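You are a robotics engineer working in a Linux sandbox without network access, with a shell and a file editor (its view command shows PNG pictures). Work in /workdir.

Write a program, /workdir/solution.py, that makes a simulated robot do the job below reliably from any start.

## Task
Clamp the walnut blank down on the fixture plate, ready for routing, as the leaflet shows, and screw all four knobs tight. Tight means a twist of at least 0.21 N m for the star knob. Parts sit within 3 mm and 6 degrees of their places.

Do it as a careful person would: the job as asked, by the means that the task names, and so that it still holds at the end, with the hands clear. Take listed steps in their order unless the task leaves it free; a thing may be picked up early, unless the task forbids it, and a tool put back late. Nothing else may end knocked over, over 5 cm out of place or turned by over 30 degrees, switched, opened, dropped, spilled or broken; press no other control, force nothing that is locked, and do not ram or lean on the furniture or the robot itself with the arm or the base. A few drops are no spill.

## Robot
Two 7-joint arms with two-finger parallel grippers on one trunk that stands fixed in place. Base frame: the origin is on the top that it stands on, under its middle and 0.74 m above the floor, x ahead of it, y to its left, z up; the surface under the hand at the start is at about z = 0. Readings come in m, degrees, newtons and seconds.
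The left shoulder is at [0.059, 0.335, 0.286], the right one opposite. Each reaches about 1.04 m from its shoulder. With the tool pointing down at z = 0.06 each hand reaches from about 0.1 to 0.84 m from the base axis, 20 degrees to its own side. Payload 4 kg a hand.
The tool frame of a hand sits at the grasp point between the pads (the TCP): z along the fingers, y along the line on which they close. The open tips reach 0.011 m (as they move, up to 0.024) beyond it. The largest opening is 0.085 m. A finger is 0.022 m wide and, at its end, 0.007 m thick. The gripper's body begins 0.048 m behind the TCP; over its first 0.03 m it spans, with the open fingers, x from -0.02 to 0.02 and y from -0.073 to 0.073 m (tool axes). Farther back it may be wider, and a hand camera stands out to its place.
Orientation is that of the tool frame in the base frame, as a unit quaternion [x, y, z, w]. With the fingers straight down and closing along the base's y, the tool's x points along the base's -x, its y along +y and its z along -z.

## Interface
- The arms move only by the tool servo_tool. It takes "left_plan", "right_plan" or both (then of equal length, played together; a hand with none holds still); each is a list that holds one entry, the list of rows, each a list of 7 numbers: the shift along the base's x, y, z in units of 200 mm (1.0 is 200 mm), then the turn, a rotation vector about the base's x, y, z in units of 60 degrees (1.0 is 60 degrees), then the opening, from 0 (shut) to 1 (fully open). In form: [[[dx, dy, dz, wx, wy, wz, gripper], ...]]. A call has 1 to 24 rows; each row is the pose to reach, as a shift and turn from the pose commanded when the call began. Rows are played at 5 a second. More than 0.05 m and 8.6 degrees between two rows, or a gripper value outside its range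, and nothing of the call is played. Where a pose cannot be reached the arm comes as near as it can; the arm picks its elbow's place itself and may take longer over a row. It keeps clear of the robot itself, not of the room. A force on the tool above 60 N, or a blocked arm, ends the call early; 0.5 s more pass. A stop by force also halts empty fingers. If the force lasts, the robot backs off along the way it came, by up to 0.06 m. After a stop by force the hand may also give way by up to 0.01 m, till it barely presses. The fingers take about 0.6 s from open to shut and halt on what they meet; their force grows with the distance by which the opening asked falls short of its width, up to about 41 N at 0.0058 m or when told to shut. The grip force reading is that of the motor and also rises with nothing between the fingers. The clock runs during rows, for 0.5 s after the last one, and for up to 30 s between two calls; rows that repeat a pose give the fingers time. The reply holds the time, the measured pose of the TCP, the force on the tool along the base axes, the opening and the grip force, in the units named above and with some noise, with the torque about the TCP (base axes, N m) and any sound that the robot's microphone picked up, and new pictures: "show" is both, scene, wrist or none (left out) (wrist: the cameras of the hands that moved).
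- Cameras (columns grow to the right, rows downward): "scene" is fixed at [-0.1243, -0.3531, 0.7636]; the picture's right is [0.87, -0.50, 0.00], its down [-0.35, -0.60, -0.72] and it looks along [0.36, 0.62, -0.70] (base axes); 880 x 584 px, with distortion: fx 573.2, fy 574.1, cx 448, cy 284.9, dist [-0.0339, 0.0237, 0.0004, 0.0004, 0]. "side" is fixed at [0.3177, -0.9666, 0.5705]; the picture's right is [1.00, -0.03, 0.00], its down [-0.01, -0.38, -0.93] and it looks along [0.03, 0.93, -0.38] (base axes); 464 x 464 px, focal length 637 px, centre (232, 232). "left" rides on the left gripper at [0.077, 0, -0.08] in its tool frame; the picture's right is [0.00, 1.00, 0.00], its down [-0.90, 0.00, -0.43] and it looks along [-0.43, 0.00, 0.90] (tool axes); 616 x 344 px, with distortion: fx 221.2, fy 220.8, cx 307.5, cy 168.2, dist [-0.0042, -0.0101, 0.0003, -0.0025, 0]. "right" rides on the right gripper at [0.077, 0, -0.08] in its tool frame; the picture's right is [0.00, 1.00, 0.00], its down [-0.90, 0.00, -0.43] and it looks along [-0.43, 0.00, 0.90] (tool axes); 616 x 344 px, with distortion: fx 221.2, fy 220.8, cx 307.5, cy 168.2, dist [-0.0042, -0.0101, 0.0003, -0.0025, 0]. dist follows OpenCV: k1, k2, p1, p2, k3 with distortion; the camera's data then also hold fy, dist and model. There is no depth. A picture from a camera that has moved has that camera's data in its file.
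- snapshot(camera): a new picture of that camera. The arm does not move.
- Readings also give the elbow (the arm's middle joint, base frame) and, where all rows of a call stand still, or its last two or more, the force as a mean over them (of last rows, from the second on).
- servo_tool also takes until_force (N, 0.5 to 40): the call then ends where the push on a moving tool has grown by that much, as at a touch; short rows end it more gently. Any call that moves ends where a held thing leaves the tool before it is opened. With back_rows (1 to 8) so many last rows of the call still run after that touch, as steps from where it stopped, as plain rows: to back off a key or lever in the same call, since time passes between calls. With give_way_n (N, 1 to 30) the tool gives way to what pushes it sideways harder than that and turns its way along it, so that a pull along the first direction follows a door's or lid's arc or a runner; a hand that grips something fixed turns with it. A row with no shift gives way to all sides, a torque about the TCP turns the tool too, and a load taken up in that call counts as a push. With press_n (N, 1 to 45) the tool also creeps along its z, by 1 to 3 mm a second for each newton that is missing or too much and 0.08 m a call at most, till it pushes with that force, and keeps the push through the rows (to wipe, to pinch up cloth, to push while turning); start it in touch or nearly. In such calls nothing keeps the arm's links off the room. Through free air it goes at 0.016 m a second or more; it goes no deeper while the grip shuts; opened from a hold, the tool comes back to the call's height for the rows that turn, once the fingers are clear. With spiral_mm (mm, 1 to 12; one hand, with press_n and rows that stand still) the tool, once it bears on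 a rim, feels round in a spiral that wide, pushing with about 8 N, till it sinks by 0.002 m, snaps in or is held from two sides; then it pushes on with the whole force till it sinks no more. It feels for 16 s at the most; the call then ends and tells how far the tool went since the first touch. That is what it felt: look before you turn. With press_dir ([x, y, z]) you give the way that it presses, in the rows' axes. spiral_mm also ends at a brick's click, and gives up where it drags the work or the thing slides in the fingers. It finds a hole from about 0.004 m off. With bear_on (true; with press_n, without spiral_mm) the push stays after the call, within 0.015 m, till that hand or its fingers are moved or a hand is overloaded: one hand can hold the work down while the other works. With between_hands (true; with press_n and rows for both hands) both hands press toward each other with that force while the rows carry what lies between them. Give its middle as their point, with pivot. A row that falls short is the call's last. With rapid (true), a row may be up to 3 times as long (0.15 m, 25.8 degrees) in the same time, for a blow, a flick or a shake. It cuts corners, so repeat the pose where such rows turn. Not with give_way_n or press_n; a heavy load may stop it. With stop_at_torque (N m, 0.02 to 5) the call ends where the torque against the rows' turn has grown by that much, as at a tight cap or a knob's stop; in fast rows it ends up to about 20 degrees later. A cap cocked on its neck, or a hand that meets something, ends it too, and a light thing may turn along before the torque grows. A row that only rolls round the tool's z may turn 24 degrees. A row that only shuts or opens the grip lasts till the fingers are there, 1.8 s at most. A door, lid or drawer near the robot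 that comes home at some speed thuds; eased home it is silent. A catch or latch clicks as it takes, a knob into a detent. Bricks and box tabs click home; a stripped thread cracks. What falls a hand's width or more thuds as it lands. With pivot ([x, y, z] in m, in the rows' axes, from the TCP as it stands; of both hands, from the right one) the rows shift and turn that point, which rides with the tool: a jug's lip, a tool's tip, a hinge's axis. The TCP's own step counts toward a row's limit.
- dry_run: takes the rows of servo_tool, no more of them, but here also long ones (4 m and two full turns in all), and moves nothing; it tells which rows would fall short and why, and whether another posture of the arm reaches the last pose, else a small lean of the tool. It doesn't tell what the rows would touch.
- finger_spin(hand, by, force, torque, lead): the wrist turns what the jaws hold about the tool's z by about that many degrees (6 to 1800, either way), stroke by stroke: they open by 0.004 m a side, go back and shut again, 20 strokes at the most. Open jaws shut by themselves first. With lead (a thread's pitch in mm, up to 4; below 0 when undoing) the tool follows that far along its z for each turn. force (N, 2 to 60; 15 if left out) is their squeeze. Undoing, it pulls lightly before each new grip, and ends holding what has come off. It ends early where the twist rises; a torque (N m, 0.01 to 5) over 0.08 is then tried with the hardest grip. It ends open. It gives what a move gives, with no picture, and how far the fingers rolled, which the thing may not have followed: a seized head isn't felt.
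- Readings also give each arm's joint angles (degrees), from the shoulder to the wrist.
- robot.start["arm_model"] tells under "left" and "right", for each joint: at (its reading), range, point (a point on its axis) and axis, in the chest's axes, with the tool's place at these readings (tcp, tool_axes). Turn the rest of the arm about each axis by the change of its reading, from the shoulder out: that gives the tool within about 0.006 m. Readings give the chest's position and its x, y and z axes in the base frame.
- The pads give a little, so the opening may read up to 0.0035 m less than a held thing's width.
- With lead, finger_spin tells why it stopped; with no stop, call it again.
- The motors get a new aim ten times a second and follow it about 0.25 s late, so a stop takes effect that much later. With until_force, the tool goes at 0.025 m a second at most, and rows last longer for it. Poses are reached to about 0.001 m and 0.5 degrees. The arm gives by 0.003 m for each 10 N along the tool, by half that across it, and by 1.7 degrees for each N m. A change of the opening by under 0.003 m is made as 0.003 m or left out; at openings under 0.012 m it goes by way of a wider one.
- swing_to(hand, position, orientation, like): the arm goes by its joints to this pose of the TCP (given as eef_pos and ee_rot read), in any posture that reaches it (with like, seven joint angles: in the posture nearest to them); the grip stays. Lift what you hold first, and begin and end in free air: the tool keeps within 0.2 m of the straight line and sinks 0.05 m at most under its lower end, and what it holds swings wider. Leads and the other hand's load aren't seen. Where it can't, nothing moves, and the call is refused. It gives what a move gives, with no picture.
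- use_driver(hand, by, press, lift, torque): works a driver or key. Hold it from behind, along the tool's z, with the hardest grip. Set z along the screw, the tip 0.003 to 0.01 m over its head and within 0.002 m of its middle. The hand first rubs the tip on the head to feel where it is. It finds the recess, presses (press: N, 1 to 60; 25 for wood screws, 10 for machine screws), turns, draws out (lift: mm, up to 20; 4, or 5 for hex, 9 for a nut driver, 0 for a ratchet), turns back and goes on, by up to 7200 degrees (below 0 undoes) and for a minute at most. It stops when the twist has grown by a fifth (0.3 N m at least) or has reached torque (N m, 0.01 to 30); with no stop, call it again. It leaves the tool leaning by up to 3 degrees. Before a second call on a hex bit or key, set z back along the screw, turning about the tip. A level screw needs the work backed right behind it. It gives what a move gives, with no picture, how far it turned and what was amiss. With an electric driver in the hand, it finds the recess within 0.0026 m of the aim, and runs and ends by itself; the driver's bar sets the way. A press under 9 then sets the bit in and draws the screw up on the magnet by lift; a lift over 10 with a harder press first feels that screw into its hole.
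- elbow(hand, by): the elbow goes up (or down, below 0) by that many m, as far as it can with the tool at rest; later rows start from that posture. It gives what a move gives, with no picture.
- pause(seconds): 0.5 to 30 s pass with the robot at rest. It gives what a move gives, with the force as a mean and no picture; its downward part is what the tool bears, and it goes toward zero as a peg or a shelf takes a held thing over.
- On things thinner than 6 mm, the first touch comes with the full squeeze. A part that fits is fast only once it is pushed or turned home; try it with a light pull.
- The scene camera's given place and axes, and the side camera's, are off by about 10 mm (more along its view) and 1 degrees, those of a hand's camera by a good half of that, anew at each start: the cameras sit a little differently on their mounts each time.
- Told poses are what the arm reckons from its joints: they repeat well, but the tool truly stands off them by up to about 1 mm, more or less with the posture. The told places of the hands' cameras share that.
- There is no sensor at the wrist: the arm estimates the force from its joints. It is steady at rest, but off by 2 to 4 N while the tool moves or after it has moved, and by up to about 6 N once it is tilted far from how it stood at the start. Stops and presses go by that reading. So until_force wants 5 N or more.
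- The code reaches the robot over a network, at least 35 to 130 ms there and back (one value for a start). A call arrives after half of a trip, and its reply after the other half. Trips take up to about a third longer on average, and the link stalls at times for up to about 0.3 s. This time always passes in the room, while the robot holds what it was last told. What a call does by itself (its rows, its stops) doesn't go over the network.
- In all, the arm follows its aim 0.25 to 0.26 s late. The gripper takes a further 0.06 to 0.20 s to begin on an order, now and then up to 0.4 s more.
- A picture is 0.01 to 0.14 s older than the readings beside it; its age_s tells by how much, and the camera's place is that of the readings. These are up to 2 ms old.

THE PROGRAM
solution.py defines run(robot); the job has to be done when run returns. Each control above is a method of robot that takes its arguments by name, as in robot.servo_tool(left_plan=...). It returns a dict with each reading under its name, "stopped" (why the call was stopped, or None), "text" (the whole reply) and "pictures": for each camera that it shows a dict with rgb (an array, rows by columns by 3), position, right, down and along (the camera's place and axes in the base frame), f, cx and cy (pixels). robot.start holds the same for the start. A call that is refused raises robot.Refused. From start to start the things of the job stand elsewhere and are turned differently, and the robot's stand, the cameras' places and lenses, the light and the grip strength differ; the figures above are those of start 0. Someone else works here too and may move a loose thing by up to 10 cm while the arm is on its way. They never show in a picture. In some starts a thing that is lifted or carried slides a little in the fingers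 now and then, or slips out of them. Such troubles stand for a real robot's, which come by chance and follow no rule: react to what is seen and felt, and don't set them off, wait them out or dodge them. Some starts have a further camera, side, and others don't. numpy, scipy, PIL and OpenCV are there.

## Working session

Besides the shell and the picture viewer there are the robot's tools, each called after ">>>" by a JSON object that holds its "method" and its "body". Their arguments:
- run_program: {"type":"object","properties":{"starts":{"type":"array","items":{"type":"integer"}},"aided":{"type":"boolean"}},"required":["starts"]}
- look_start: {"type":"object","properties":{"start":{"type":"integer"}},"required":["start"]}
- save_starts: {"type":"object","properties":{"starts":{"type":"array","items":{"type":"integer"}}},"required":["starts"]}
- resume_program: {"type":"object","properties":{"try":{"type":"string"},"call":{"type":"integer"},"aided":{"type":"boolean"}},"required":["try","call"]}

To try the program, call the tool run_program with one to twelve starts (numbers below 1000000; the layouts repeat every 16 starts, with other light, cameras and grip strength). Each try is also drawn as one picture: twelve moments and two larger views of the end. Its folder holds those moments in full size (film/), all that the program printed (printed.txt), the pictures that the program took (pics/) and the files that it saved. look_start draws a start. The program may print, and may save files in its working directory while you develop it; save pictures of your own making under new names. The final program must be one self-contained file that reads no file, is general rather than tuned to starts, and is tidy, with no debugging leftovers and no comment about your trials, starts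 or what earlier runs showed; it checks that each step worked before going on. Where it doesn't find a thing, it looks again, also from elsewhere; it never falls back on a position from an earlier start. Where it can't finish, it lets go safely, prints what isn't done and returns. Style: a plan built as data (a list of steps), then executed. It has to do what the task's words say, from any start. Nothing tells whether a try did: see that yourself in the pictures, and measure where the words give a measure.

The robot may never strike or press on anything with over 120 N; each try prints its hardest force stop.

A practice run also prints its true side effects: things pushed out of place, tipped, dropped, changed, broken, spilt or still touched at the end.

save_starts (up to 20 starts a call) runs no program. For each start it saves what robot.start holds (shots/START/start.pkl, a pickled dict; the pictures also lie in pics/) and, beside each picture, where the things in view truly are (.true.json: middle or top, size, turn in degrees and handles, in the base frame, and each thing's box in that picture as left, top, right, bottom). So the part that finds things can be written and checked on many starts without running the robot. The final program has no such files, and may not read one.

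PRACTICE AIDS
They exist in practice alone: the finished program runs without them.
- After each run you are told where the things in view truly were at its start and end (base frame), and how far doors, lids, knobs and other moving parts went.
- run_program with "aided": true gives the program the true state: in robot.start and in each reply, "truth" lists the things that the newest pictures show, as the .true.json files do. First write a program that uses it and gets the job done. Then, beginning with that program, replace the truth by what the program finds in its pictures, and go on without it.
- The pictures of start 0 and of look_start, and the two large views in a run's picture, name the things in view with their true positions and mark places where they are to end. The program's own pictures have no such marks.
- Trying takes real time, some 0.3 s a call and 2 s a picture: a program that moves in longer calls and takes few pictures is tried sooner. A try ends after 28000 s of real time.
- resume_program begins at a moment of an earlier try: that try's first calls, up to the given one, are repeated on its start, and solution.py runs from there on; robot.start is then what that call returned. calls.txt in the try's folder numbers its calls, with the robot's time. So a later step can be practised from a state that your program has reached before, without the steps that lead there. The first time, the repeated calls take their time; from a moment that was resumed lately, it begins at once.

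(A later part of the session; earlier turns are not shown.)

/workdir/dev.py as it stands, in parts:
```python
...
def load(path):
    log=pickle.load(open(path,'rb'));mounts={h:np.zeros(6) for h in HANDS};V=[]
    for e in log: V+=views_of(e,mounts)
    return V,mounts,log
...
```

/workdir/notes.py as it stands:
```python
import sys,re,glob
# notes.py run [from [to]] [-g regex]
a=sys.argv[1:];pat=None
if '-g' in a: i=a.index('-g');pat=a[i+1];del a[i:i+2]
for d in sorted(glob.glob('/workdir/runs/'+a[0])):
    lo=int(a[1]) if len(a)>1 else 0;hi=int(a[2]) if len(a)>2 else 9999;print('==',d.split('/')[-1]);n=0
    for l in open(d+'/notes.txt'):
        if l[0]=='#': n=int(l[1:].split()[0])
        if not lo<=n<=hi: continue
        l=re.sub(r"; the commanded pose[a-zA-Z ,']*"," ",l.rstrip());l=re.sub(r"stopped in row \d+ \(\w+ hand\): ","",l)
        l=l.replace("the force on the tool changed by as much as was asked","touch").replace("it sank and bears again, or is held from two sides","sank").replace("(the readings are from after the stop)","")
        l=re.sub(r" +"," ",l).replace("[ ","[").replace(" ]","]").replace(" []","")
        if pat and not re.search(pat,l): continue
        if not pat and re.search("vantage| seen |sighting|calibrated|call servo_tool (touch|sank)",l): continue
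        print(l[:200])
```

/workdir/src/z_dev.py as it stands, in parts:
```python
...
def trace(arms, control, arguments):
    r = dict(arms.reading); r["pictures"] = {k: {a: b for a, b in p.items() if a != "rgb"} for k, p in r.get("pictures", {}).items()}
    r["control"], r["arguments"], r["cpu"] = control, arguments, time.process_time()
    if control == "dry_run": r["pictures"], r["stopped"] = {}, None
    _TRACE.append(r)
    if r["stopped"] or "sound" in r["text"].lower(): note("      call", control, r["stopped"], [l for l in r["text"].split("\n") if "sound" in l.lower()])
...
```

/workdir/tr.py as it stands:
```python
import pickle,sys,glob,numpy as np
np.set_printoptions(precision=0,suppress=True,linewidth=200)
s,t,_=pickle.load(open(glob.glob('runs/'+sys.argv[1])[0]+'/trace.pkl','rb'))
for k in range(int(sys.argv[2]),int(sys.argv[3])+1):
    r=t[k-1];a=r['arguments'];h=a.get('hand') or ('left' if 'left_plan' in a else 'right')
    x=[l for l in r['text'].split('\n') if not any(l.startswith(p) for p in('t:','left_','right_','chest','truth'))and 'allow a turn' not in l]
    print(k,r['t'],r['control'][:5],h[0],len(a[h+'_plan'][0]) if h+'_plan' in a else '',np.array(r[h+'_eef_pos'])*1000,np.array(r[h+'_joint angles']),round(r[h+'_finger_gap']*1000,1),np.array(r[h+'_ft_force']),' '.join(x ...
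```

>>> {"method": "run_program", "body": {"starts": [112,113,114,116,117,118,119,121,122,123,124,125], "aided": true}}

```text
start 112: the program ran to its end; ended at 1400 s after 276 calls; force stops 0; side effects: none; picture: runs/019_start112/film.png
truly, at the start (base frame, m): locating pin middle [0.26, 0.536, 0.029], turned -90.0 degrees; locating pin middle [0.26, 0.484, 0.029], turned -90.0 degrees; walnut blank middle [0.153, 0.573, 0.01], turned 50.0 degrees; heel block middle [0.44, 0.562, 0.017], turned 44.0 degrees; strap clamp middle [0.526, -0.042, 0.006], turned 67.0 degrees; heel block middle [0.326, 0.403, 0.017], turned 0.0 degrees; strap clamp middle [0.402, 0.063, 0.006], turned -115.0 degrees; heel block middle [0.369, 0.53, 0.017], turned -12.0 degrees; strap clamp middle [0.439, -0.139, 0.006], turned 92.0 degrees; heel block middle [0.437, 0.477, 0.017], turned -48.0 degrees; strap clamp middle [0.175, -0.109, 0.006], turned -135.0 degrees; star knob middle [0.166, 0.27, 0.014], turned -86.0 degrees; star knob middle [0.212, -0.025, 0.014], turned 27.0 degrees; star knob middle [0.122, 0.13, 0.014], turned 35.0 degrees; star knob middle [0.353, -0.05, 0.014], turned 128.0 degrees; steel liner middle [0.45, -0.228, 0.064], turned -90.0 degrees
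truly, at the end (base frame, m): locating pin middle [0.37, 0.304, 0.035], turned -136.0 degrees; locating pin middle [0.37, 0.136, 0.035], turned -158.0 degrees; walnut blank middle [0.37, 0.221, 0.034], turned -90.0 degrees; heel block middle [0.45, 0.265, 0.033], turned 90.0 degrees; strap clamp middle [0.316, 0.176, 0.049], turned 90.0 degrees; heel block middle [0.29, 0.265, 0.033], turned -90.0 degrees; strap clamp middle [0.423, 0.265, 0.049], turned -89.0 degrees; heel block middle [0.29, 0.175, 0.033], turned -90.0 degrees; strap clamp middle [0.316, 0.265, 0.049], turned 91.0 degrees; heel block middle [0.45, 0.175, 0.033], turned -90.0 degrees; strap clamp middle [0.423, 0.175, 0.049], turned -90.0 degrees; star knob middle [0.322, 0.265, 0.068], turned 24.0 degrees; star knob middle [0.418, 0.265, 0.068], turned 123.0 degrees; star knob middle [0.322, 0.175, 0.068], turned 84.0 degrees; star knob middle [0.418, 0.175, 0.068], turned -133.0 degrees; pale stave middle [0.263, -0.345, 0.067], turned -180.0 degrees
The blank is clamped and all four knobs are tight.
real 2565 cpu 153 sim 1400

start 113: the simulator could not run this start; take another

start 114: the program did not end by itself; ended at 199 s after 70 calls; force stops 0; side effects: none; picture: runs/019_start114/film.png
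truly, at the start (base frame, m): locating pin middle [0.21, 0.286, 0.029], turned -90.0 degrees; locating pin middle [0.21, 0.234, 0.029], turned -90.0 degrees; walnut blank middle [0.328, 0.152, 0.01], turned 2.0 degrees; heel block middle [0.434, 0.257, 0.017], turned -33.0 degrees; strap clamp middle [0.125, -0.025, 0.006], turned -29.0 degrees; heel block middle [0.542, 0.222, 0.017], turned -155.0 degrees; strap clamp middle [0.256, -0.34, 0.006], turned -85.0 degrees; heel block middle [0.178, 0.15, 0.017], turned 150.0 degrees; strap clamp middle [0.054, -0.13, 0.006], turned 171.0 degrees; heel block middle [0.031, 0.193, 0.017], turned 115.0 degrees; strap clamp middle [0.515, -0.326, 0.006], turned -8.0 degrees; star knob middle [0.166, -0.17, 0.014], turned 19.0 degrees; star knob middle [0.123, -0.232, 0.014], turned -69.0 degrees; star knob middle [0.167, -0.114, 0.014], turned 92.0 degrees; star knob middle [0.152, -0.354, 0.014], turned -35.0 degrees; fixture leaflet middle [0.574, -0.048, 0.133], turned -89.0 degrees
truly, at the end (base frame, m): locating pin middle [0.32, -0.114, 0.035], turned -97.0 degrees; locating pin middle [0.32, 0.054, 0.035], turned -112.0 degrees; walnut blank middle [0.32, -0.031, 0.034], turned 90.0 degrees; heel block middle [0.434, 0.257, 0.017], turned -33.0 degrees; strap clamp middle [0.125, -0.025, 0.006], turned -29.0 degrees; heel block middle [0.542, 0.222, 0.017], turned -155.0 degrees; strap clamp middle [0.256, -0.34, 0.006], turned -85.0 degrees; heel block middle [0.178, 0.15, 0.017], turned 150.0 degrees; strap clamp middle [0.054, -0.13, 0.006], turned 171.0 degrees; heel block middle [0.031, 0.193, 0.017], turned 115.0 degrees; strap clamp middle [0.515, -0.326, 0.006], turned -8.0 degrees; star knob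 middle [0.166, -0.17, 0.014], turned 19.0 degrees; star knob middle [0.123, -0.232, 0.014], turned -69.0 degrees; star knob middle [0.167, -0.114, 0.014], turned 92.0 degrees; star knob middle [0.152, -0.354, 0.014], turned -35.0 degrees; fixture leaflet middle [0.574, -0.048, 0.133], turned -89.0 degrees

start 116: the program ran to its end; ended at 1395 s after 271 calls; force stops 0; side effects: none; picture: runs/019_start116/film.png
truly, at the start (base frame, m): locating pin middle [0.21, 0.286, 0.029], turned -90.0 degrees; locating pin middle [0.21, 0.234, 0.029], turned -90.0 degrees; walnut blank middle [0.288, 0.163, 0.01], turned -178.0 degrees; heel block middle [0.368, 0.38, 0.017], turned -43.0 degrees; strap clamp middle [0.445, -0.283, 0.006], turned 180.0 degrees; heel block middle [0.501, 0.319, 0.017], turned -83.0 degrees; strap clamp middle [0.201, -0.334, 0.006], turned -82.0 degrees; heel block middle [0.324, 0.275, 0.017], turned -26.0 degrees; strap clamp middle [0.122, 0.008, 0.006], turned 100.0 degrees; heel block middle [0.097, 0.127, 0.017], turned -66.0 degrees; strap clamp middle [0.41, -0.384, 0.006], turned -45.0 degrees; star knob middle [0.137, -0.223, 0.014], turned 160.0 degrees; star knob middle [0.141, -0.099, 0.014], turned -36.0 degrees; star knob middle [0.326, -0.214, 0.014], turned -118.0 degrees; star knob middle [0.331, -0.312, 0.014], turned 88.0 degrees; fixture leaflet middle [0.584, -0.03, 0.133], turned -90.0 degrees
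truly, at the end (base frame, m): locating pin middle [0.32, -0.114, 0.035], turned -112.0 degrees; locating pin middle [0.32, 0.054, 0.035], turned -113.0 degrees; walnut blank middle [0.32, -0.03, 0.034], turned -90.0 degrees; heel block middle [0.24, -0.075, 0.033], turned -90.0 degrees; strap clamp middle [0.374, -0.075, 0.049], turned -90.0 degrees; heel block middle [0.4, -0.075, 0.033], turned -90.0 degrees; strap clamp middle [0.374, 0.016, 0.049], turned -89.0 degrees; heel block middle [0.24, 0.015, 0.033], turned -90.0 degrees; strap clamp middle [0.267, -0.075, 0.049], turned 90.0 degrees; heel block middle [0.4, 0.015, 0.033], turned -90.0 degrees; strap clamp middle [0.266, 0.015, 0.049], turned 90.0 degrees; star knob middle [0.368, -0.075, 0.068], turned 148.0 degrees; star knob middle [0.272, -0.075, 0.068], turned 26.0 degrees; star knob middle [0.368, 0.015, 0.068], turned -27.0 degrees; star knob middle [0.272, 0.015, 0.068], turned 134.0 degrees; pale stave middle [0.213, -0.595, 0.067], turned -180.0 degrees
Trying again: the block was moved.
The blank is clamped and all four knobs are tight.
real 2576 cpu 156 sim 1394

start 117: the simulator could not run this start; take another

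start 118: the program ran to its end; ended at 1119 s after 321 calls; force stops 0; side effects: none; picture: runs/019_start118/film.png
truly, at the start (base frame, m): locating pin middle [0.21, 0.286, 0.029], turned -90.0 degrees; locating pin middle [0.21, 0.234, 0.029], turned -90.0 degrees; walnut blank middle [0.172, 0.024, 0.01], turned -88.0 degrees; heel block middle [0.44, 0.383, 0.017], turned -90.0 degrees; strap clamp middle [0.138, -0.249, 0.006], turned -124.0 degrees; heel block middle [0.234, 0.338, 0.017], turned 75.0 degrees; strap clamp middle [0.229, -0.312, 0.006], turned 1.0 degrees; heel block middle [0.308, 0.257, 0.017], turned -54.0 degrees; strap clamp middle [0.352, -0.371, 0.006], turned -22.0 degrees; heel block middle [0.34, 0.324, 0.017], turned 5.0 degrees; strap clamp middle [0.432, -0.268, 0.006], turned -169.0 degrees; star knob middle [0.177, -0.154, 0.014], turned 6.0 degrees; star knob middle [0.256, -0.2, 0.014], turned -119.0 degrees; star knob middle [0.537, -0.289, 0.014], turned 36.0 degrees; star knob middle [0.416, -0.369, 0.014], turned -3.0 degrees; fixture leaflet middle [0.565, -0.009, 0.133], turned -90.0 degrees
truly, at the end (base frame, m): locating pin middle [0.32, -0.114, 0.035], turned -113.0 degrees; locating pin middle [0.32, 0.054, 0.035], turned -113.0 degrees; walnut blank middle [0.32, -0.03, 0.034], turned -90.0 degrees; heel block middle [0.24, -0.075, 0.034], turned -91.0 degrees; strap clamp middle [0.189, -0.209, 0.012], turned 154.0 degrees; heel block middle [0.24, 0.015, 0.034], turned 90.0 degrees; strap clamp middle [0.266, -0.075, 0.049], turned 90.0 degrees; heel block middle [0.4, 0.015, 0.034], turned -90.0 degrees; strap clamp middle [0.373, -0.074, 0.049], turned -91.0 degrees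; heel block middle [0.4, -0.075, 0.034], turned -90.0 degrees; strap clamp middle [0.374, 0.014, 0.049], turned -90.0 degrees; star knob middle [0.178, -0.152, 0.014], turned 11.0 degrees; star knob middle [0.256, -0.2, 0.014], turned -119.0 degrees; star knob middle [0.537, -0.289, 0.014], turned 36.0 degrees; star knob middle [0.416, -0.369, 0.014], turned -3.0 degrees; pale stave middle [0.213, -0.595, 0.067], turned -180.0 degrees
Trying again: the block is no longer where it was.
Trying again: the part slipped out of the fingers.
Trying again: the strap is no longer where it was.
Trying again: the strap is no longer where it was.
Trying again: a strap is not in sight.
Trying again: the strap is no longer where it was.
Trying again: the strap is no longer where it was.
Trying again: the strap is no longer where it was.
Trying again: a strap is not in sight.
Trying again: a strap is not in sight.
Trying again: the strap is no longer where it was.
Trying again: the strap is no longer where it was.
Trying again: the strap is no longer where it was.
Stopped: a strap would not go to its place. Not done: fit strap 4 of 4, fit knob 1 of 4, fit knob 2 of 4, fit knob 3 of 4, fit knob 4 of 4, check the finished work.
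real 2205 cpu 247 sim 1119

start 119: the program ran to its end; ended at 2336 s after 612 calls; force stops 0; side effects: none; picture: runs/019_start119/film.png
truly, at the start (base frame, m): locating pin middle [0.21, 0.386, 0.029], turned -90.0 degrees; locating pin middle [0.21, 0.334, 0.029], turned -90.0 degrees; walnut blank middle [0.314, 0.524, 0.01], turned 144.0 degrees; heel block middle [0.44, 0.119, 0.017], turned -76.0 degrees; strap clamp middle [0.368, -0.135, 0.006], turned 110.0 degrees; heel block middle [0.409, 0.267, 0.017], turned 113.0 degrees; strap clamp middle [0.11, 0.059, 0.006], turned 55.0 degrees; heel block middle [0.365, 0.351, 0.017], turned -23.0 degrees; strap clamp middle [0.452, -0.287, 0.006], turned -28.0 degrees; heel block middle [0.256, 0.245, 0.017], turned -100.0 degrees; strap clamp middle [0.275, -0.256, 0.006], turned -171.0 degrees; star knob middle [0.286, -0.092, 0.014], turned 65.0 degrees; star knob middle [0.372, -0.23, 0.014], turned -33.0 degrees; star knob middle [0.233, -0.151, 0.014], turned -46.0 degrees; star knob middle [0.104, -0.178, 0.014], turned 97.0 degrees; fixture leaflet middle [0.57, 0.073, 0.133], turned -89.0 degrees
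truly, at the end (base frame, m): locating pin middle [0.32, -0.014, 0.035], turned 1.0 degrees; locating pin middle [0.32, 0.154, 0.035], turned -90.0 degrees; walnut blank middle [0.32, 0.069, 0.034], turned 90.0 degrees; heel block middle [0.4, 0.115, 0.033], turned 90.0 degrees; strap clamp middle [0.374, 0.025, 0.049], turned -90.0 degrees; heel block middle [0.4, 0.025, 0.033], turned -90.0 degrees; strap clamp middle [0.267, 0.115, 0.049], turned 90.0 degrees; heel block middle [0.24, 0.025, 0.033], turned 90.0 degrees; strap clamp middle [0.374, 0.115, 0.049], turned -90.0 degrees; heel block middle [0.24, 0.115, 0.034], turned -90.0 degrees; strap clamp middle [0.266, 0.025, 0.049], turned 90.0 degrees; star knob middle [0.368, 0.115, 0.068], turned 169.0 degrees; star knob middle [0.272, 0.025, 0.068], turned -37.0 degrees; star knob middle [0.368, 0.025, 0.068], turned 31.0 degrees; star knob middle [0.252, 0.057, 0.039], turned 89.0 degrees; pale stave middle [0.213, -0.495, 0.067], turned -180.0 degrees
Trying again: the part slipped out of the fingers.
Trying again: the strap was moved.
Trying again: the knob does not sit as it should.
Trying again: a knob is not in sight.
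Trying again: the knob is no longer where it was.
Trying again: the knob is no longer where it was.
Trying again: a knob is not in sight.
Trying again: a knob is not in sight.
Trying again: a knob is not in sight.
Trying again: a knob is not in sight.
Trying again: a knob is not in sight.
Trying again: a knob is not in sight.
Trying again: a knob is not in sight.
Trying again: a knob is not in sight.
Trying again: a knob is not in sight.
Trying again: a knob is not in sight.
Stopped: a knob would not go to its place. Not done: fit knob 4 of 4, check the finished work.
real 3586 cpu 282 sim 2336

start 121: the program did not end by itself; ended at 301 s after 105 calls; force stops 0; side effects: none; picture: runs/019_start121/film.png
truly, at the start (base frame, m): locating pin middle [0.21, 0.386, 0.029], turned -90.0 degrees; locating pin middle [0.21, 0.334, 0.029], turned -90.0 degrees; walnut blank middle [0.08, 0.157, 0.01], turned 169.0 degrees; heel block middle [0.329, 0.401, 0.017], turned -11.0 degrees; strap clamp middle [0.139, -0.217, 0.006], turned -68.0 degrees; heel block middle [0.395, 0.285, 0.017], turned -171.0 degrees; strap clamp middle [0.483, -0.212, 0.006], turned 24.0 degrees; heel block middle [0.364, 0.236, 0.017], turned 18.0 degrees; strap clamp middle [0.363, -0.187, 0.006], turned -42.0 degrees; heel block middle [0.48, 0.44, 0.017], turned 97.0 degrees; strap clamp middle [0.316, -0.101, 0.006], turned 106.0 degrees; star knob middle [0.175, -0.001, 0.014], turned 99.0 degrees; star knob middle [0.516, -0.304, 0.014], turned 105.0 degrees; star knob middle [0.228, -0.151, 0.014], turned 163.0 degrees; star knob middle [0.139, -0.074, 0.014], turned -44.0 degrees; fixture leaflet middle [0.584, 0.07, 0.133], turned -90.0 degrees
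truly, at the end (base frame, m): locating pin middle [0.32, -0.014, 0.035], turned -1.0 degrees; locating pin middle [0.32, 0.154, 0.035], turned -89.0 degrees; walnut blank middle [0.32, 0.071, 0.034], turned 90.0 degrees; heel block middle [0.329, 0.401, 0.017], turned -11.0 degrees; strap clamp middle [0.139, -0.217, 0.006], turned -68.0 degrees; heel block middle [0.4, 0.115, 0.034], turned 90.0 degrees; strap clamp middle [0.483, -0.212, 0.006], turned 24.0 degrees; heel block middle [0.4, 0.025, 0.034], turned -91.0 degrees; strap clamp middle [0.363, -0.187, 0.006], turned -42.0 degrees; heel block middle [0.48, 0.44, 0.017], turned 97.0 degrees; strap clamp middle [0.316, -0.101, 0.006], turned 106.0 degrees; star knob middle [0.175, -0.001, 0.014], turned 99.0 degrees; star knob middle [0.516, -0.304, 0.014], turned 105.0 degrees; star knob middle [0.228, -0.151, 0.014], turned 163.0 degrees; star knob middle [0.139, -0.074, 0.014], turned -44.0 degrees; fixture leaflet middle [0.584, 0.07, 0.133], turned -90.0 degrees

start 122: the program ran to its end; ended at 648 s after 204 calls; force stops 1, the hardest at 77 N; side effects: none; picture: runs/019_start122/film.png
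truly, at the start (base frame, m): locating pin middle [0.21, 0.186, 0.029], turned -90.0 degrees; locating pin middle [0.21, 0.134, 0.029], turned -90.0 degrees; walnut blank middle [0.36, 0.056, 0.01], turned -7.0 degrees; heel block middle [0.129, 0.265, 0.017], turned -4.0 degrees; strap clamp middle [0.287, -0.326, 0.006], turned -17.0 degrees; heel block middle [0.507, 0.229, 0.017], turned -131.0 degrees; strap clamp middle [0.251, -0.481, 0.006], turned 118.0 degrees; heel block middle [0.416, 0.237, 0.017], turned 55.0 degrees; strap clamp middle [0.369, -0.497, 0.006], turned -89.0 degrees; heel block middle [0.261, 0.157, 0.017], turned 170.0 degrees; strap clamp middle [0.444, -0.063, 0.006], turned -11.0 degrees; star knob middle [0.347, -0.414, 0.014], turned 113.0 degrees; star knob middle [0.144, -0.141, 0.014], turned 168.0 degrees; star knob middle [0.229, -0.396, 0.014], turned -167.0 degrees; star knob middle [0.445, -0.192, 0.014], turned -104.0 degrees; fixture leaflet middle [0.584, -0.13, 0.133], turned -90.0 degrees
truly, at the end (base frame, m): locating pin middle [0.32, -0.214, 0.035], turned -67.0 degrees; locating pin middle [0.32, -0.046, 0.035], turned -111.0 degrees; walnut blank middle [0.32, -0.131, 0.034], turned 91.0 degrees; heel block middle [0.24, -0.175, 0.034], turned -90.0 degrees; strap clamp middle [0.266, -0.085, 0.049], turned 90.0 degrees; heel block middle [0.4, -0.175, 0.034], turned -90.0 degrees; strap clamp middle [0.266, -0.175, 0.048], turned -90.0 degrees; heel block middle [0.4, -0.085, 0.034], turned -90.0 degrees; strap clamp middle [0.374, -0.085, 0.049], turned -90.0 degrees; heel block middle [0.24, -0.085, 0.034], turned 90.0 degrees; strap clamp middle [0.444, -0.063, 0.006], turned -11.0 degrees; star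 knob middle [0.347, -0.414, 0.014], turned 113.0 degrees; star knob middle [0.144, -0.141, 0.014], turned 168.0 degrees; star knob middle [0.229, -0.396, 0.014], turned -167.0 degrees; star knob middle [0.445, -0.192, 0.014], turned -104.0 degrees; pale stave middle [0.213, -0.695, 0.067], turned -180.0 degrees
Trying again: the part slipped out of the fingers.
Trying again: the right arm was stopped: stopped in row 2 (right hand): the force on the tool passed its limit at 77 N (the readings are from after the stop); the commanded pose is now the measured one.
Trying again: no hand can bring a strap to its place.
Trying again: no hand can bring a strap to its place.
Trying again: no hand can bring a strap to its place.
Trying again: no hand can bring a strap to its place.
Trying again: no hand can bring a strap to its place.
Trying again: no hand can bring a strap to its place.
Trying again: no hand can bring a strap to its place.
Trying again: no hand can bring a strap to its place.
Trying again: no hand can bring a strap to its place.
Trying again: no hand can bring a strap to its place.
Trying again: no hand can bring a strap to its place.
Trying again: no hand can bring a strap to its place.
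Stopped: a strap would not go to its place. Not done: fit strap 4 of 4, fit knob 1 of 4, fit knob 2 of 4, fit knob 3 of 4, fit knob 4 of 4, check the finished work.
real 1659 cpu 198 sim 648

start 123: the program ran to its end; ended at 1493 s after 310 calls; force stops 0; side effects: none; picture: runs/019_start123/film.png
truly, at the start (base frame, m): locating pin middle [0.21, 0.286, 0.029], turned -90.0 degrees; locating pin middle [0.21, 0.234, 0.029], turned -90.0 degrees; walnut blank middle [0.321, 0.155, 0.01], turned 7.0 degrees; heel block middle [0.209, 0.335, 0.017], turned -17.0 degrees; strap clamp middle [0.086, 0.084, 0.006], turned 33.0 degrees; heel block middle [0.334, 0.245, 0.017], turned -7.0 degrees; strap clamp middle [0.267, -0.238, 0.006], turned -167.0 degrees; heel block middle [0.092, 0.206, 0.017], turned 18.0 degrees; strap clamp middle [0.096, -0.228, 0.006], turned -104.0 degrees; heel block middle [0.304, 0.383, 0.017], turned -99.0 degrees; strap clamp middle [0.389, -0.347, 0.006], turned 133.0 degrees; star knob middle [0.162, -0.15, 0.014], turned -33.0 degrees; star knob middle [0.223, -0.333, 0.014], turned 150.0 degrees; star knob middle [0.144, -0.39, 0.014], turned 94.0 degrees; star knob middle [0.645, -0.253, 0.014], turned 159.0 degrees; fixture leaflet middle [0.547, 0.032, 0.133], turned -89.0 degrees
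truly, at the end (base frame, m): locating pin middle [0.32, -0.114, 0.035], turned -112.0 degrees; locating pin middle [0.32, 0.054, 0.035], turned -113.0 degrees; walnut blank middle [0.321, -0.031, 0.034], turned 90.0 degrees; heel block middle [0.4, -0.075, 0.033], turned 90.0 degrees; strap clamp middle [0.374, -0.075, 0.049], turned -90.0 degrees; heel block middle [0.4, 0.015, 0.033], turned 90.0 degrees; strap clamp middle [0.374, 0.015, 0.049], turned -90.0 degrees; heel block middle [0.24, 0.015, 0.033], turned 90.0 degrees; strap clamp middle [0.266, 0.015, 0.049], turned 90.0 degrees; heel block middle [0.24, -0.075, 0.033], turned -91.0 degrees; strap clamp middle [0.267, -0.075, 0.049], turned 90.0 degrees; star knob middle [0.272, -0.075, 0.068], turned 86.0 degrees; star knob middle [0.368, 0.015, 0.068], turned 4.0 degrees; star knob middle [0.272, 0.015, 0.068], turned -101.0 degrees; star knob middle [0.368, -0.075, 0.068], turned 67.0 degrees; pale stave middle [0.213, -0.595, 0.067], turned -180.0 degrees
Trying again: the strap was moved.
The blank is clamped and all four knobs are tight.
real 2713 cpu 174 sim 1493

start 124: the program did not end by itself; ended at 188 s after 64 calls; force stops 0; side effects: none; picture: runs/019_start124/film.png
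truly, at the start (base frame, m): locating pin middle [0.21, 0.186, 0.029], turned -90.0 degrees; locating pin middle [0.21, 0.134, 0.029], turned -90.0 degrees; walnut blank middle [0.313, 0.104, 0.01], turned 100.0 degrees; heel block middle [0.158, -0.061, 0.017], turned -134.0 degrees; strap clamp middle [0.143, -0.46, 0.006], turned -21.0 degrees; heel block middle [0.099, 0.204, 0.017], turned -70.0 degrees; strap clamp middle [0.428, -0.377, 0.006], turned -137.0 degrees; heel block middle [0.17, 0.018, 0.017], turned -113.0 degrees; strap clamp middle [0.292, -0.431, 0.006], turned 106.0 degrees; heel block middle [0.399, 0.127, 0.017], turned 116.0 degrees; strap clamp middle [0.458, -0.228, 0.006], turned 3.0 degrees; star knob middle [0.072, -0.099, 0.014], turned 101.0 degrees; star knob middle [0.055, -0.177, 0.014], turned 64.0 degrees; star knob middle [0.265, -0.327, 0.014], turned -70.0 degrees; star knob middle [0.54, -0.414, 0.014], turned 175.0 degrees; fixture leaflet middle [0.584, -0.13, 0.133], turned -90.0 degrees
truly, at the end (base frame, m): locating pin middle [0.21, 0.186, 0.029], turned -93.0 degrees; locating pin middle [0.32, -0.046, 0.035], turned -113.0 degrees; walnut blank middle [0.313, 0.104, 0.01], turned 100.0 degrees; heel block middle [0.158, -0.061, 0.017], turned -134.0 degrees; strap clamp middle [0.143, -0.46, 0.006], turned -21.0 degrees; heel block middle [0.099, 0.204, 0.017], turned -70.0 degrees; strap clamp middle [0.428, -0.377, 0.006], turned -137.0 degrees; heel block middle [0.17, 0.018, 0.017], turned -113.0 degrees; strap clamp middle [0.292, -0.431, 0.006], turned 106.0 degrees; heel block middle [0.399, 0.127, 0.017], turned 116.0 degrees; strap clamp middle [0.458, -0.228, 0.006], turned 3.0 degrees; star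 knob middle [0.072, -0.099, 0.014], turned 101.0 degrees; star knob middle [0.055, -0.177, 0.014], turned 64.0 degrees; star knob middle [0.265, -0.327, 0.014], turned -70.0 degrees; star knob middle [0.54, -0.414, 0.014], turned 175.0 degrees; fixture leaflet middle [0.584, -0.13, 0.133], turned -90.0 degrees
Trying again: the part slipped out of the fingers.

start 125: the program ran to its end; ended at 1393 s after 280 calls; force stops 0; side effects: none; picture: runs/019_start125/film.png
truly, at the start (base frame, m): locating pin middle [0.26, 0.536, 0.029], turned -90.0 degrees; locating pin middle [0.26, 0.484, 0.029], turned -90.0 degrees; walnut blank middle [0.399, 0.469, 0.01], turned -62.0 degrees; heel block middle [0.582, 0.425, 0.017], turned 127.0 degrees; strap clamp middle [0.412, 0.019, 0.006], turned 58.0 degrees; heel block middle [0.179, 0.234, 0.017], turned 145.0 degrees; strap clamp middle [0.179, -0.119, 0.006], turned -104.0 degrees; heel block middle [0.491, 0.633, 0.017], turned -85.0 degrees; strap clamp middle [0.139, 0.153, 0.006], turned -166.0 degrees; heel block middle [0.15, 0.602, 0.017], turned 150.0 degrees; strap clamp middle [0.239, 0.013, 0.006], turned -34.0 degrees; star knob middle [0.219, 0.099, 0.014], turned -164.0 degrees; star knob middle [0.329, -0.06, 0.014], turned 63.0 degrees; star knob middle [0.327, 0.038, 0.014], turned -110.0 degrees; star knob middle [0.468, -0.064, 0.014], turned 10.0 degrees; fixture leaflet middle [0.626, 0.143, 0.133], turned -90.0 degrees
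truly, at the end (base frame, m): locating pin middle [0.37, 0.304, 0.035], turned -135.0 degrees; locating pin middle [0.37, 0.136, 0.035], turned -158.0 degrees; walnut blank middle [0.37, 0.22, 0.034], turned -90.0 degrees; heel block middle [0.29, 0.265, 0.033], turned -90.0 degrees; strap clamp middle [0.317, 0.265, 0.049], turned 90.0 degrees; heel block middle [0.29, 0.175, 0.033], turned 91.0 degrees; strap clamp middle [0.424, 0.175, 0.049], turned -90.0 degrees; heel block middle [0.45, 0.175, 0.033], turned -90.0 degrees; strap clamp middle [0.317, 0.175, 0.049], turned 90.0 degrees; heel block middle [0.45, 0.265, 0.033], turned 90.0 degrees; strap clamp middle [0.423, 0.266, 0.049], turned -90.0 degrees; star knob middle [0.322, 0.265, 0.068], turned -38.0 degrees; star knob middle [0.418, 0.265, 0.068], turned 119.0 degrees; star knob middle [0.418, 0.175, 0.068], turned -36.0 degrees; star knob middle [0.322, 0.175, 0.068], turned 86.0 degrees; pale stave middle [0.263, -0.345, 0.067], turned -180.0 degrees
Trying again: the block is no longer where it was.
The blank is clamped and all four knobs are tight.
real 2580 cpu 157 sim 1393
```

```bash
cd /workdir; for s in 114 121 124; do ls runs/019_start$s; tail -c 300 runs/019_start$s/printed.txt; tail -2 runs/019_start$s/notes.txt | cut -c1-150; done; dmesg 2>/dev/null | tail -5; cat /sys/fs/cgroup/memory.max /sys/fs/cgroup/memory.peak /sys/fs/cgroup/memory.events 2>/dev/null; free -m; df -h /workdir | tail -1; ls -la runs/019_start112 | head
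```

```text
calls.txt
film
film.png
notes.txt
pics
printed.txt
solution.py
#70    shows blank 0.68 0.89 0.0 [-0.59 -0.23  0.12  0.01 -0.01  0.11]
#70 STEP fit block 1 of 4 199.3
calls.txt
film
film.png
notes.txt
pics
printed.txt
solution.py
#105    shows block 0.85 0.82 0.0 [-0.05 -0.58 -0.34 -0.09  0.02 -0.59]
#105 STEP fit block 3 of 4 300.5
calls.txt
film
film.png
notes.txt
pics
printed.txt
solution.py
Trying again: the part slipped out of the fingers.
#61    straighten right [ -3.5  29.1 -53.4 119.5   4.7  59.1 127.4] 0.0 180.5
#63    straightened [ 32.9  19.   -3.4 120.7 -15.5  61.5 153.5] 184.6
               total        used        free      shared  buff/cache   available
Mem:            3984         359        3573          13         273        3624
Swap:              0           0           0
/dev/vda        252G  3.0G   79G   4% /
total 5316
drwxr-xr-x  4 agent agent    4096 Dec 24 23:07 .
drwxr-xr-x 50 agent agent    4096 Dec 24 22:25 ..
-rw-r--r--  1 agent agent    6208 Jan  1  1970 calls.txt
drwxr-xr-x  2 agent agent    4096 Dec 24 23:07 film
-rw-r--r--  1 agent agent 1710141 Jan  1  1970 film.png
-rw-r--r--  1 agent agent   18267 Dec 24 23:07 notes.txt
drwxr-xr-x  2 agent agent    4096 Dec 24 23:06 pics
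-rw-r--r--  1 agent agent      78 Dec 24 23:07 printed.txt
-rw-r--r--  1 agent agent  103946 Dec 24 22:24 solution.py
```

```bash
cd /workdir && for s in 118 119 122 124; do n=$(grep -m1 'slipped' runs/019_start$s/notes.txt | cut -d' ' -f1 | tr -d '#'); python3 notes.py 019_start$s $((n-6)) $((n+9)) | grep -v 'straighten\|settle' | cut -c1-140; done
```

```text
== 019_start118
#174 refit strap 0.92 [-1.37 -0.56 -2.29] -0.1
#177 at grasp [0.28 -0.09 0.05 -0.09 0.03 -0.17]
#178 gap 23.9 24.0
#178 grasp view strap 2.17 0.78 0.71
#180 call servo_tool the held thing left the tool
#180 TROUBLE the part slipped out of the fingers
#187 move strap left [183.1 -215.26 5.99] -> [-48. 45. 43.] cost 3.4 lean [0] 24.0 34.0
#189 refit strap 0.26 [-3.6 7.73 -0.] 179.8
#189 TROUBLE the strap is no longer where it was
== 019_start119
#70 refit blank 0.93 [-1.03 -0.3 -0.7] -0.1
#73 at grasp [-0.24 -0.1 -0.26 0.28 -0.04 -0.12]
#74 gap 56.2 56.0
#74 grasp view blank 0.22 0.78 0.75
#75 call servo_tool the held thing left the tool
#75 TROUBLE the part slipped out of the fingers
#76 move blank left [319.44 532.18 8.91] -> [0. 0. 24.] cost 6.0 lean [15] 56.0 66.0
#78 refit blank 0.92 [-0.56 0.79 -0.94] -0.3
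#81 at grasp [-0.36 -0.46 -0.31 0.1 -0.1 -0.26]
#82 gap 56.2 56.0
#82 grasp view blank -0.28 0.79 0.75
== 019_start122
#161 refit strap 0.89 [-0.03 0.72 -1.22] 0.0
#164 at grasp [-0.83 -0.39 -0.02 0.16 -0.08 -0.01]
#165 gap 24.0 24.0
#165 grasp view strap 0.17 0.78 0.75
#167 call servo_tool the held thing left the tool
#167 TROUBLE the part slipped out of the fingers
#168 move strap right [242.42 -442.74 5.36] -> [-48. -45. 43.] cost 17.6 lean [15] 24.0 34.0
#170 refit strap 0.74 [0.76 0.15 0.01] -0.1
#173 at grasp [0.07 0.16 -0.64 -0.06 -0.19 0.1]
#174 gap 24.0 24.0
#174 grasp view strap 0.67 0.54 0.76
#176 slide strap 0.0
#176 aim 0.6 [0.11 0.28 -0.13]
== 019_start124
#50 refit pin 0.76 [2.79 0.42 -0.] 0.0
#53 at grasp [-0.2 -0.63 0.85 -0.23 -0.31 -0.18]
#54 gap 12.1 12.0
#54 grasp view pin -1.0 0.61 0.75
#55 call servo_tool the held thing left the tool
#55 TROUBLE the part slipped out of the fingers
```

```bash
cd /workdir && n=$(grep -m1 'does not sit' runs/019_start119/notes.txt | cut -d' ' -f1 | tr -d '#'); python3 notes.py 019_start119 $((n-34)) $((n)) | grep -v 'straighten' | cut -c1-140;  python3 notes.py 019_start122 176 200 | cut -c1-140 | uniq | head -24; cat > tt.py <<'E'
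import pickle,sys,glob,numpy as np
# truth of the thing of a kind nearest the active tool
s,t,_=pickle.load(open(glob.glob('runs/'+sys.argv[1])[0]+'/trace.pkl','rb'));last=None
for k in range(int(sys.argv[2]),int(sys.argv[3])+1):
    r=t[k-1];a=r['arguments'];h=a.get('hand') or ('left' if 'left_plan' in a else 'right');p=np.array(r[h+'_eef_pos'])
    c=[x for x in r.get('truth',[]) if sys.argv[4] in x['name']]
    if c:
        x=min(c,key=lambda x:np.linalg.norm(x['centre']-p));print(k,r['t'],r['control'][:5],np.round(p*1000,1),round(r[h+'_finger_gap']*1000,1),x['centre'],x['yaw'],x['tilt'])
E
```

```text
== 019_start119
#279 call finger_spin the jaws are shut, and hold nothing
#279 spin [-3.73 5.23 3.33] 1103.8 0.0 0 0.0
#280 call finger_spin the jaws are shut, and hold nothing
#280 spin [-3.63 5.23 3.33] 1106.0 0.0 0 0.0
#281 call finger_spin the jaws are shut, and hold nothing
#281 spin [-3.73 5.23 3.33] 1108.3 0.0 0 0.0
#282 call finger_spin the jaws are shut, and hold nothing
#282 spin [-3.63 5.23 3.33] 1110.5 0.0 0 0.0
#283 call finger_spin the jaws are shut, and hold nothing
#283 spin [-3.63 5.23 3.33] 1112.8 0.0 0 0.0
#284 call finger_spin the jaws are shut, and hold nothing
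#284 spin [-3.73 5.23 3.33] 1115.2 0.0 0 0.0
#285 call finger_spin the jaws are shut, and hold nothing
#285 spin [-3.63 5.23 3.33] 1117.4 0.0 0 0.0
#286 call finger_spin the jaws are shut, and hold nothing
#286 spin [-3.63 5.23 3.33] 1119.7 0.0 0 0.0
#288 call finger_spin the jaws are shut, and hold nothing
#288 spin [-3.23 5.53 0.53] 1123.0 0.0 0 0.0
#289 call finger_spin the jaws are shut, and hold nothing
#289 spin [-3.23 5.53 0.53] 1125.3 0.0 0 0.0
#290 call finger_spin the jaws are shut, and hold nothing
#290 spin [-3.23 5.53 0.53] 1127.6 0.0 0 0.0
#291 call finger_spin the jaws are shut, and hold nothing
#291 spin [-3.23 5.53 0.53] 1129.8 0.0 0 0.0
#292 call finger_spin the jaws are shut, and hold nothing
#292 spin [-3.23 5.53 0.53] 1132.1 0.0 0 0.0
#293 call finger_spin the jaws are shut, and hold nothing
#293 spin [-3.23 5.53 0.53] 1134.3 0.0 0 0.0
#294 call finger_spin the jaws are shut, and hold nothing
#294 spin [-3.23 5.53 0.53] 1136.5 0.0 0 0.0
#295 call finger_spin the jaws are shut, and hold nothing
#295 spin [-3.23 5.53 0.53] 1138.9 0.0 0 0.0
#296 call finger_spin the jaws are shut, and hold nothing
#296 spin [-3.23 5.53 0.53] 1141.1 0.0 0 0.0
#297 call finger_spin the jaws are shut, and hold nothing
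#297 spin [-3.23 5.53 0.53] 1144.5 0.0 0 0.0
#298 call finger_spin the jaws are shut, and hold nothing
#298 spin [-3.23 5.53 0.53] 1146.7 0.0 0 0.0
#299 call finger_spin the jaws are shut, and hold nothing
#299 spin [-3.23 5.53 0.53] 1149.0 0.0 0 0.0
#300 call finger_spin the jaws are shut, and hold nothing
#300 spin [-3.23 5.53 0.53] 1151.2 0.0 0 0.0
#301 call finger_spin the jaws are shut, and hold nothing
#301 spin [-3.23 5.53 0.53] 1153.5 0.0 0 0.0
#302 call finger_spin the jaws are shut, and hold nothing
#302 spin [-3.33 5.53 0.53] 1155.7 0.0 0 0.0
#303 call finger_spin the jaws are shut, and hold nothing
#303 spin [-3.23 5.53 0.53] 1157.9 0.0 0 0.0
#304 call finger_spin the jaws are shut, and hold nothing
#304 spin [-3.33 5.53 0.53] 1160.2 0.0 0 0.0
#305 call finger_spin the jaws are shut, and hold nothing
#305 spin [-3.23 5.53 0.53] 1162.4 0.0 0 0.0
#306 call finger_spin the jaws are shut, and hold nothing
#306 spin [-3.33 5.53 0.53] 1164.7 0.0 0 0.0
#307 call finger_spin the jaws are shut, and hold nothing
#307 spin [-3.23 5.53 0.53] 1167.0 0.0 0 0.0
#309 shows knob 0.21 1.0 0.0 [0.14 -0.69 0.02 0.01 -0. 0.66]
#313 shows knob 0.15 1.0 0.0 [0.74 0.23 -0.01 0. 0.01 -0.05]
#313 TROUBLE the knob does not sit as it should
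== 019_start122
#176 slide strap 0.0
#176 aim 0.6 [0.11 0.28 -0.13]
#178 settle [-0.13 0.82 0.33]
#179 settle [0.27 -1.08 -0.07]
#180 settle [0.07 0.22 -0.17]
#181 down [0.08 -0.73 1.18 0.05 -0.03 0.09] None
#183 shows strap 0.81 0.84 0.5 [-0.57 0.6 -0.23 0.04 -0.07 -0.35]
#183 STEP fit strap 3 of 4 574.9
#183 move strap right [368.71 -498.51 6.5] -> [48. -45. 43.] cost 33.8 lean [15] 24.0 34.0
#184 refit strap 0.93 [-0.58 1.19 -1.18] 0.3
#186 call servo_tool the force on the tool passed its limit at 77 N
#186 TROUBLE the right arm was stopped: the force on the tool passed its limit at 77 N 
#186 move strap right [368.13 -497.32 5.31] -> [48. 45. 43.] cost 34.0 lean [0] 24.0 34.0
#187 refit strap 0.9 [0.14 -0.34 -0.26] -0.1
#190 at grasp [0.23 0.48 -0.48 0.02 0.21 0.09]
#191 gap 24.0 24.0
#191 grasp view strap 0.17 0.86 0.76
#194 slide strap 0.5
#194 aim 0.76 [0.25 0.15 0.07]
#196 settle [0.64 0.18 0.1]
#197 settle [-0.16 0.48 -0.3]
#198 settle [-0.56 -0.32 -0.2]
#199 down [-0.47 -0.18 0.79 -0.1 -0.03 -0.12] None
```

```bash
cd /workdir && python3 notes.py 019_start119 258 278 | grep -v 'straighten' | cut -c1-140; python3 tt.py 019_start119 266 278 knob; python3 tt.py 019_start122 165 183 strap | awk 'NR<5||NR%4==0'; python3 tr.py 019_start122 183 187 120
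```

```text
== 019_start119
#259 at grasp [-0.66 -0.67 1.22 0.07 -0.14 0.12]
#260 gap 29.5 30.0
#260 grasp view knob -0.23 0.92 0.68
#262 slide knob 0.0
#262 aim 0.69 [-0.1 -0.26 -0.13]
#264 settle [0.67 -0.37 0.13]
#265 settle [-0.53 0.53 -0.17]
#266 settle [0.87 -0.37 -0.07]
#267 down [0.25 0.89 -8.13 -0.18 -0.01 -0.11] touched
#268 call finger_spin the arm has no room for the strokes
#268 spin [-3.63 5.23 3.33] 1078.2 220.0 2 44.6
#269 call finger_spin the jaws are shut, and hold nothing
#269 spin [-3.63 5.23 3.33] 1080.7 0.0 0 0.0
#270 call finger_spin the jaws are shut, and hold nothing
#270 spin [-3.73 5.23 3.33] 1083.0 0.0 0 0.0
#271 call finger_spin the jaws are shut, and hold nothing
#271 spin [-3.73 5.23 3.33] 1085.9 0.0 0 0.0
#272 call finger_spin the jaws are shut, and hold nothing
#272 spin [-3.63 5.23 3.33] 1088.2 0.0 0 0.0
#273 call finger_spin the jaws are shut, and hold nothing
#273 spin [-3.73 5.23 3.33] 1090.4 0.0 0 0.0
#274 call finger_spin the jaws are shut, and hold nothing
#274 spin [-3.63 5.23 3.33] 1092.6 0.0 0 0.0
#275 call finger_spin the jaws are shut, and hold nothing
#275 spin [-3.73 5.23 3.33] 1094.9 0.0 0 0.0
#276 call finger_spin the jaws are shut, and hold nothing
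#276 spin [-3.63 5.23 3.33] 1097.1 0.0 0 0.0
#277 call finger_spin the jaws are shut, and hold nothing
#277 spin [-3.73 5.23 3.33] 1099.3 0.0 0 0.0
#278 call finger_spin the jaws are shut, and hold nothing
#278 spin [-3.63 5.23 3.33] 1101.6 0.0 0 0.0
266 1066.0 servo [272.7  25.2 101. ] 29.5 [0.273, 0.024, 0.08] 90.0 0
267 1067.6 servo [271.2  24.9  97.7] 29.5 [0.272, 0.024, 0.077] 90.0 0
268 1078.2 finge [268.2  30.8  92.9] 44.6 [0.252, 0.057, 0.039] 89.0 90
269 1080.7 finge [268.2  30.8  92.9] 0.0 [0.252, 0.057, 0.039] 89.0 90
270 1083.0 finge [268.1  30.8  92.9] 0.0 [0.252, 0.057, 0.039] 89.0 90
271 1085.9 finge [268.1  30.8  92.9] 0.0 [0.252, 0.057, 0.039] 89.0 90
272 1088.2 finge [268.2  30.8  92.9] 0.0 [0.252, 0.057, 0.039] 89.0 90
273 1090.4 finge [268.1  30.8  92.9] 0.0 [0.252, 0.057, 0.039] 89.0 90
274 1092.6 finge [268.2  30.8  92.9] 0.0 [0.252, 0.057, 0.039] 89.0 90
275 1094.9 finge [268.1  30.8  92.9] 0.0 [0.252, 0.057, 0.039] 89.0 90
276 1097.1 finge [268.2  30.8  92.9] 0.0 [0.252, 0.057, 0.039] 89.0 90
277 1099.3 finge [268.1  30.8  92.9] 0.0 [0.252, 0.057, 0.039] 89.0 90
278 1101.6 finge [268.2  30.8  92.9] 0.0 [0.252, 0.057, 0.039] 89.0 90
165 538.2 servo [ 258.6 -477.1   27.2] 24.0 [0.251, -0.481, 0.006] 118.0 0
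166 539.7 servo [ 259.2 -476.9   45. ] 24.0 [0.252, -0.481, 0.024] 118.0 0
167 541.3 servo [ 284.6 -432.4   80. ] 0.0 [0.244, -0.442, 0.006] -74.0 180
168 544.8 servo [ 283.3 -432.5  147.4] 85.2 [0.244, -0.442, 0.006] -74.0 180
172 553.5 servo [ 265.1 -436.1   79.8] 33.6 [0.244, -0.442, 0.006] -74.0 180
176 564.1 servo [ 287.7 -176.   109.3] 24.0 [0.265, -0.176, 0.085] -90.0 180
180 569.0 servo [ 289.  -175.4   97.8] 24.0 [0.267, -0.175, 0.073] -90.0 180
183 574.9 servo r 5 [ 289. -175.  129.] [  7.  24. -25. 120.   3.  51. -33.] 34.4 [-0.  1. -3.] 
184 579.1 servo r 13 [ 371. -500.  105.] [-31.  32. -12. 109.  16.  53.   9.] 35.6 [-3.  4. 27.] 
185 579.1 dry_r r 1 [ 371. -500.  105.] [-31.  32. -12. 109.  16.  53.   9.] 35.6 [-3.  4. 27.] 
186 581.0 servo r 2 [ 372. -500.  104.] [-30.  31. -11. 110.  17.  52.   8.] 34.4 [ 1.  3. -1.] stops so far: 1, the hardest at 77 N stopped in row 2 (right hand): the force on the tool passed its limit at 77 N (the 
187 584.5 servo r 7 [ 363. -497.   91.] [-39.  26. -12. 122.   9.  34.  21.] 34.4 [ 1.  2. -1.] stops so far: 1, the hardest at 77 N
```

```bash
cd /workdir && python3 tr.py 019_start119 261 268 150; python3 - <<'E'
import pickle,glob,numpy as np
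for d in sorted(glob.glob('runs/019*/trace.pkl')):
    s,t,_=pickle.load(open(d,'rb'));out=[]
    for k,r in enumerate(t):
        if r['control']=='finger_spin' and t[k-1]['control']!='finger_spin' and r['strokes']:
            h=r['arguments']['hand'];p=t[k-1];kn=min([x for x in p['truth'] if 'knob' in x['name']],key=lambda x:np.linalg.norm(np.array(x['centre'])-p[h+'_eef_pos']))
            j=k;R=[]
            while t[j]['control']=='finger_spin' and len(R)<6: R.append(int(t[j]['fingers rolled']));j+=1
            out.append('%s z%d j7=%d F%.0f %s'%(h[0],kn['centre'][2]*1000,p[h+'_joint angles'][6],p[h+'_ft_force'][2],R))
    print(d[9:17],*out,sep=' | ')
E
```

```text
261 1057.5 servo l 4 [ 104. -177.   52.] [ 76.  45. -14.  92.  14.  45. -43.] 29.5 [ 0. -2. -1.] 
262 1061.2 servo l 14 [272.  26. 112.] [ 40.  26. -19. 117.  14.  39.  -9.] 29.5 [ 0. -1.  1.] 
263 1062.6 servo l 3 [271.  25. 101.] [ 41.  28. -19. 117.  14.  37.  -9.] 29.5 [ 2. -2.  1.] 
264 1063.7 servo l 2 [272.  25. 101.] [ 40.  28. -19. 117.  14.  38.  -9.] 29.5 [-1. -1.  1.] 
265 1064.8 servo l 2 [271.  26. 101.] [ 41.  28. -19. 117.  14.  38. -10.] 29.5 [-0. -2.  0.] 
266 1066.0 servo l 2 [273.  25. 101.] [ 41.  28. -19. 117.  14.  37.  -9.] 29.5 [ 1. -1.  1.] 
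267 1067.6 servo l 6 [271.  25.  98.] [ 41.  28. -19. 117.  14.  37. -10.] 29.5 [ 1. -2.  0.] stopped in row 4 (left hand): the force on the tool changed by as much as was asked; the commanded pose now lies on the row's line, as far along as th
268 1078.2 finge l  [268.  31.  93.] [ 28.  61. -75. 111.  66.  88. 150.] 44.6 [ 1. -2.  0.] fingers rolled: 220.0 strokes: 2 stopped: the arm has no room for the strokes
start112 | l z74 j7=-16 F-0 [930, 810, 1] | l z74 j7=-1 F-0 [940, 720, 71, 2] | r z74 j7=-24 F1 [910, 720, 95, 1] | r z74 j7=-11 F-1 [890, 836, 2]
start116 | l z74 j7=-13 F-1 [930, 720, 95, 1] | l z74 j7=-13 F-0 [930, 720, 71, 1] | l z74 j7=25 F-0 [940, 720, 71, 1] | l z74 j7=20 F1 [910, 810, 1]
start118
start119 | l z74 j7=-27 F1 [940, 710, 94, 1] | l z74 j7=-11 F2 [950, 784, 1] | l z77 j7=-9 F0 [220, 0, 0, 0, 0, 0] | l z74 j7=9 F1 [940, 790, 1]
start122
start123 | l z77 j7=-13 F0 [930, 720] | l z69 j7=161 F1 [296, 1] | l z74 j7=12 F-1 [930, 784, 2] | r z74 j7=-34 F1 [930, 809, 1] | r z74 j7=-23 F1 [940, 784, 2]
start125 | r z74 j7=-16 F0 [910, 810, 1] | r z74 j7=0 F0 [900, 720, 95, 1] | r z74 j7=-11 F1 [880, 730, 119, 1] | l z74 j7=-20 F0 [940, 720, 71, 1]
```

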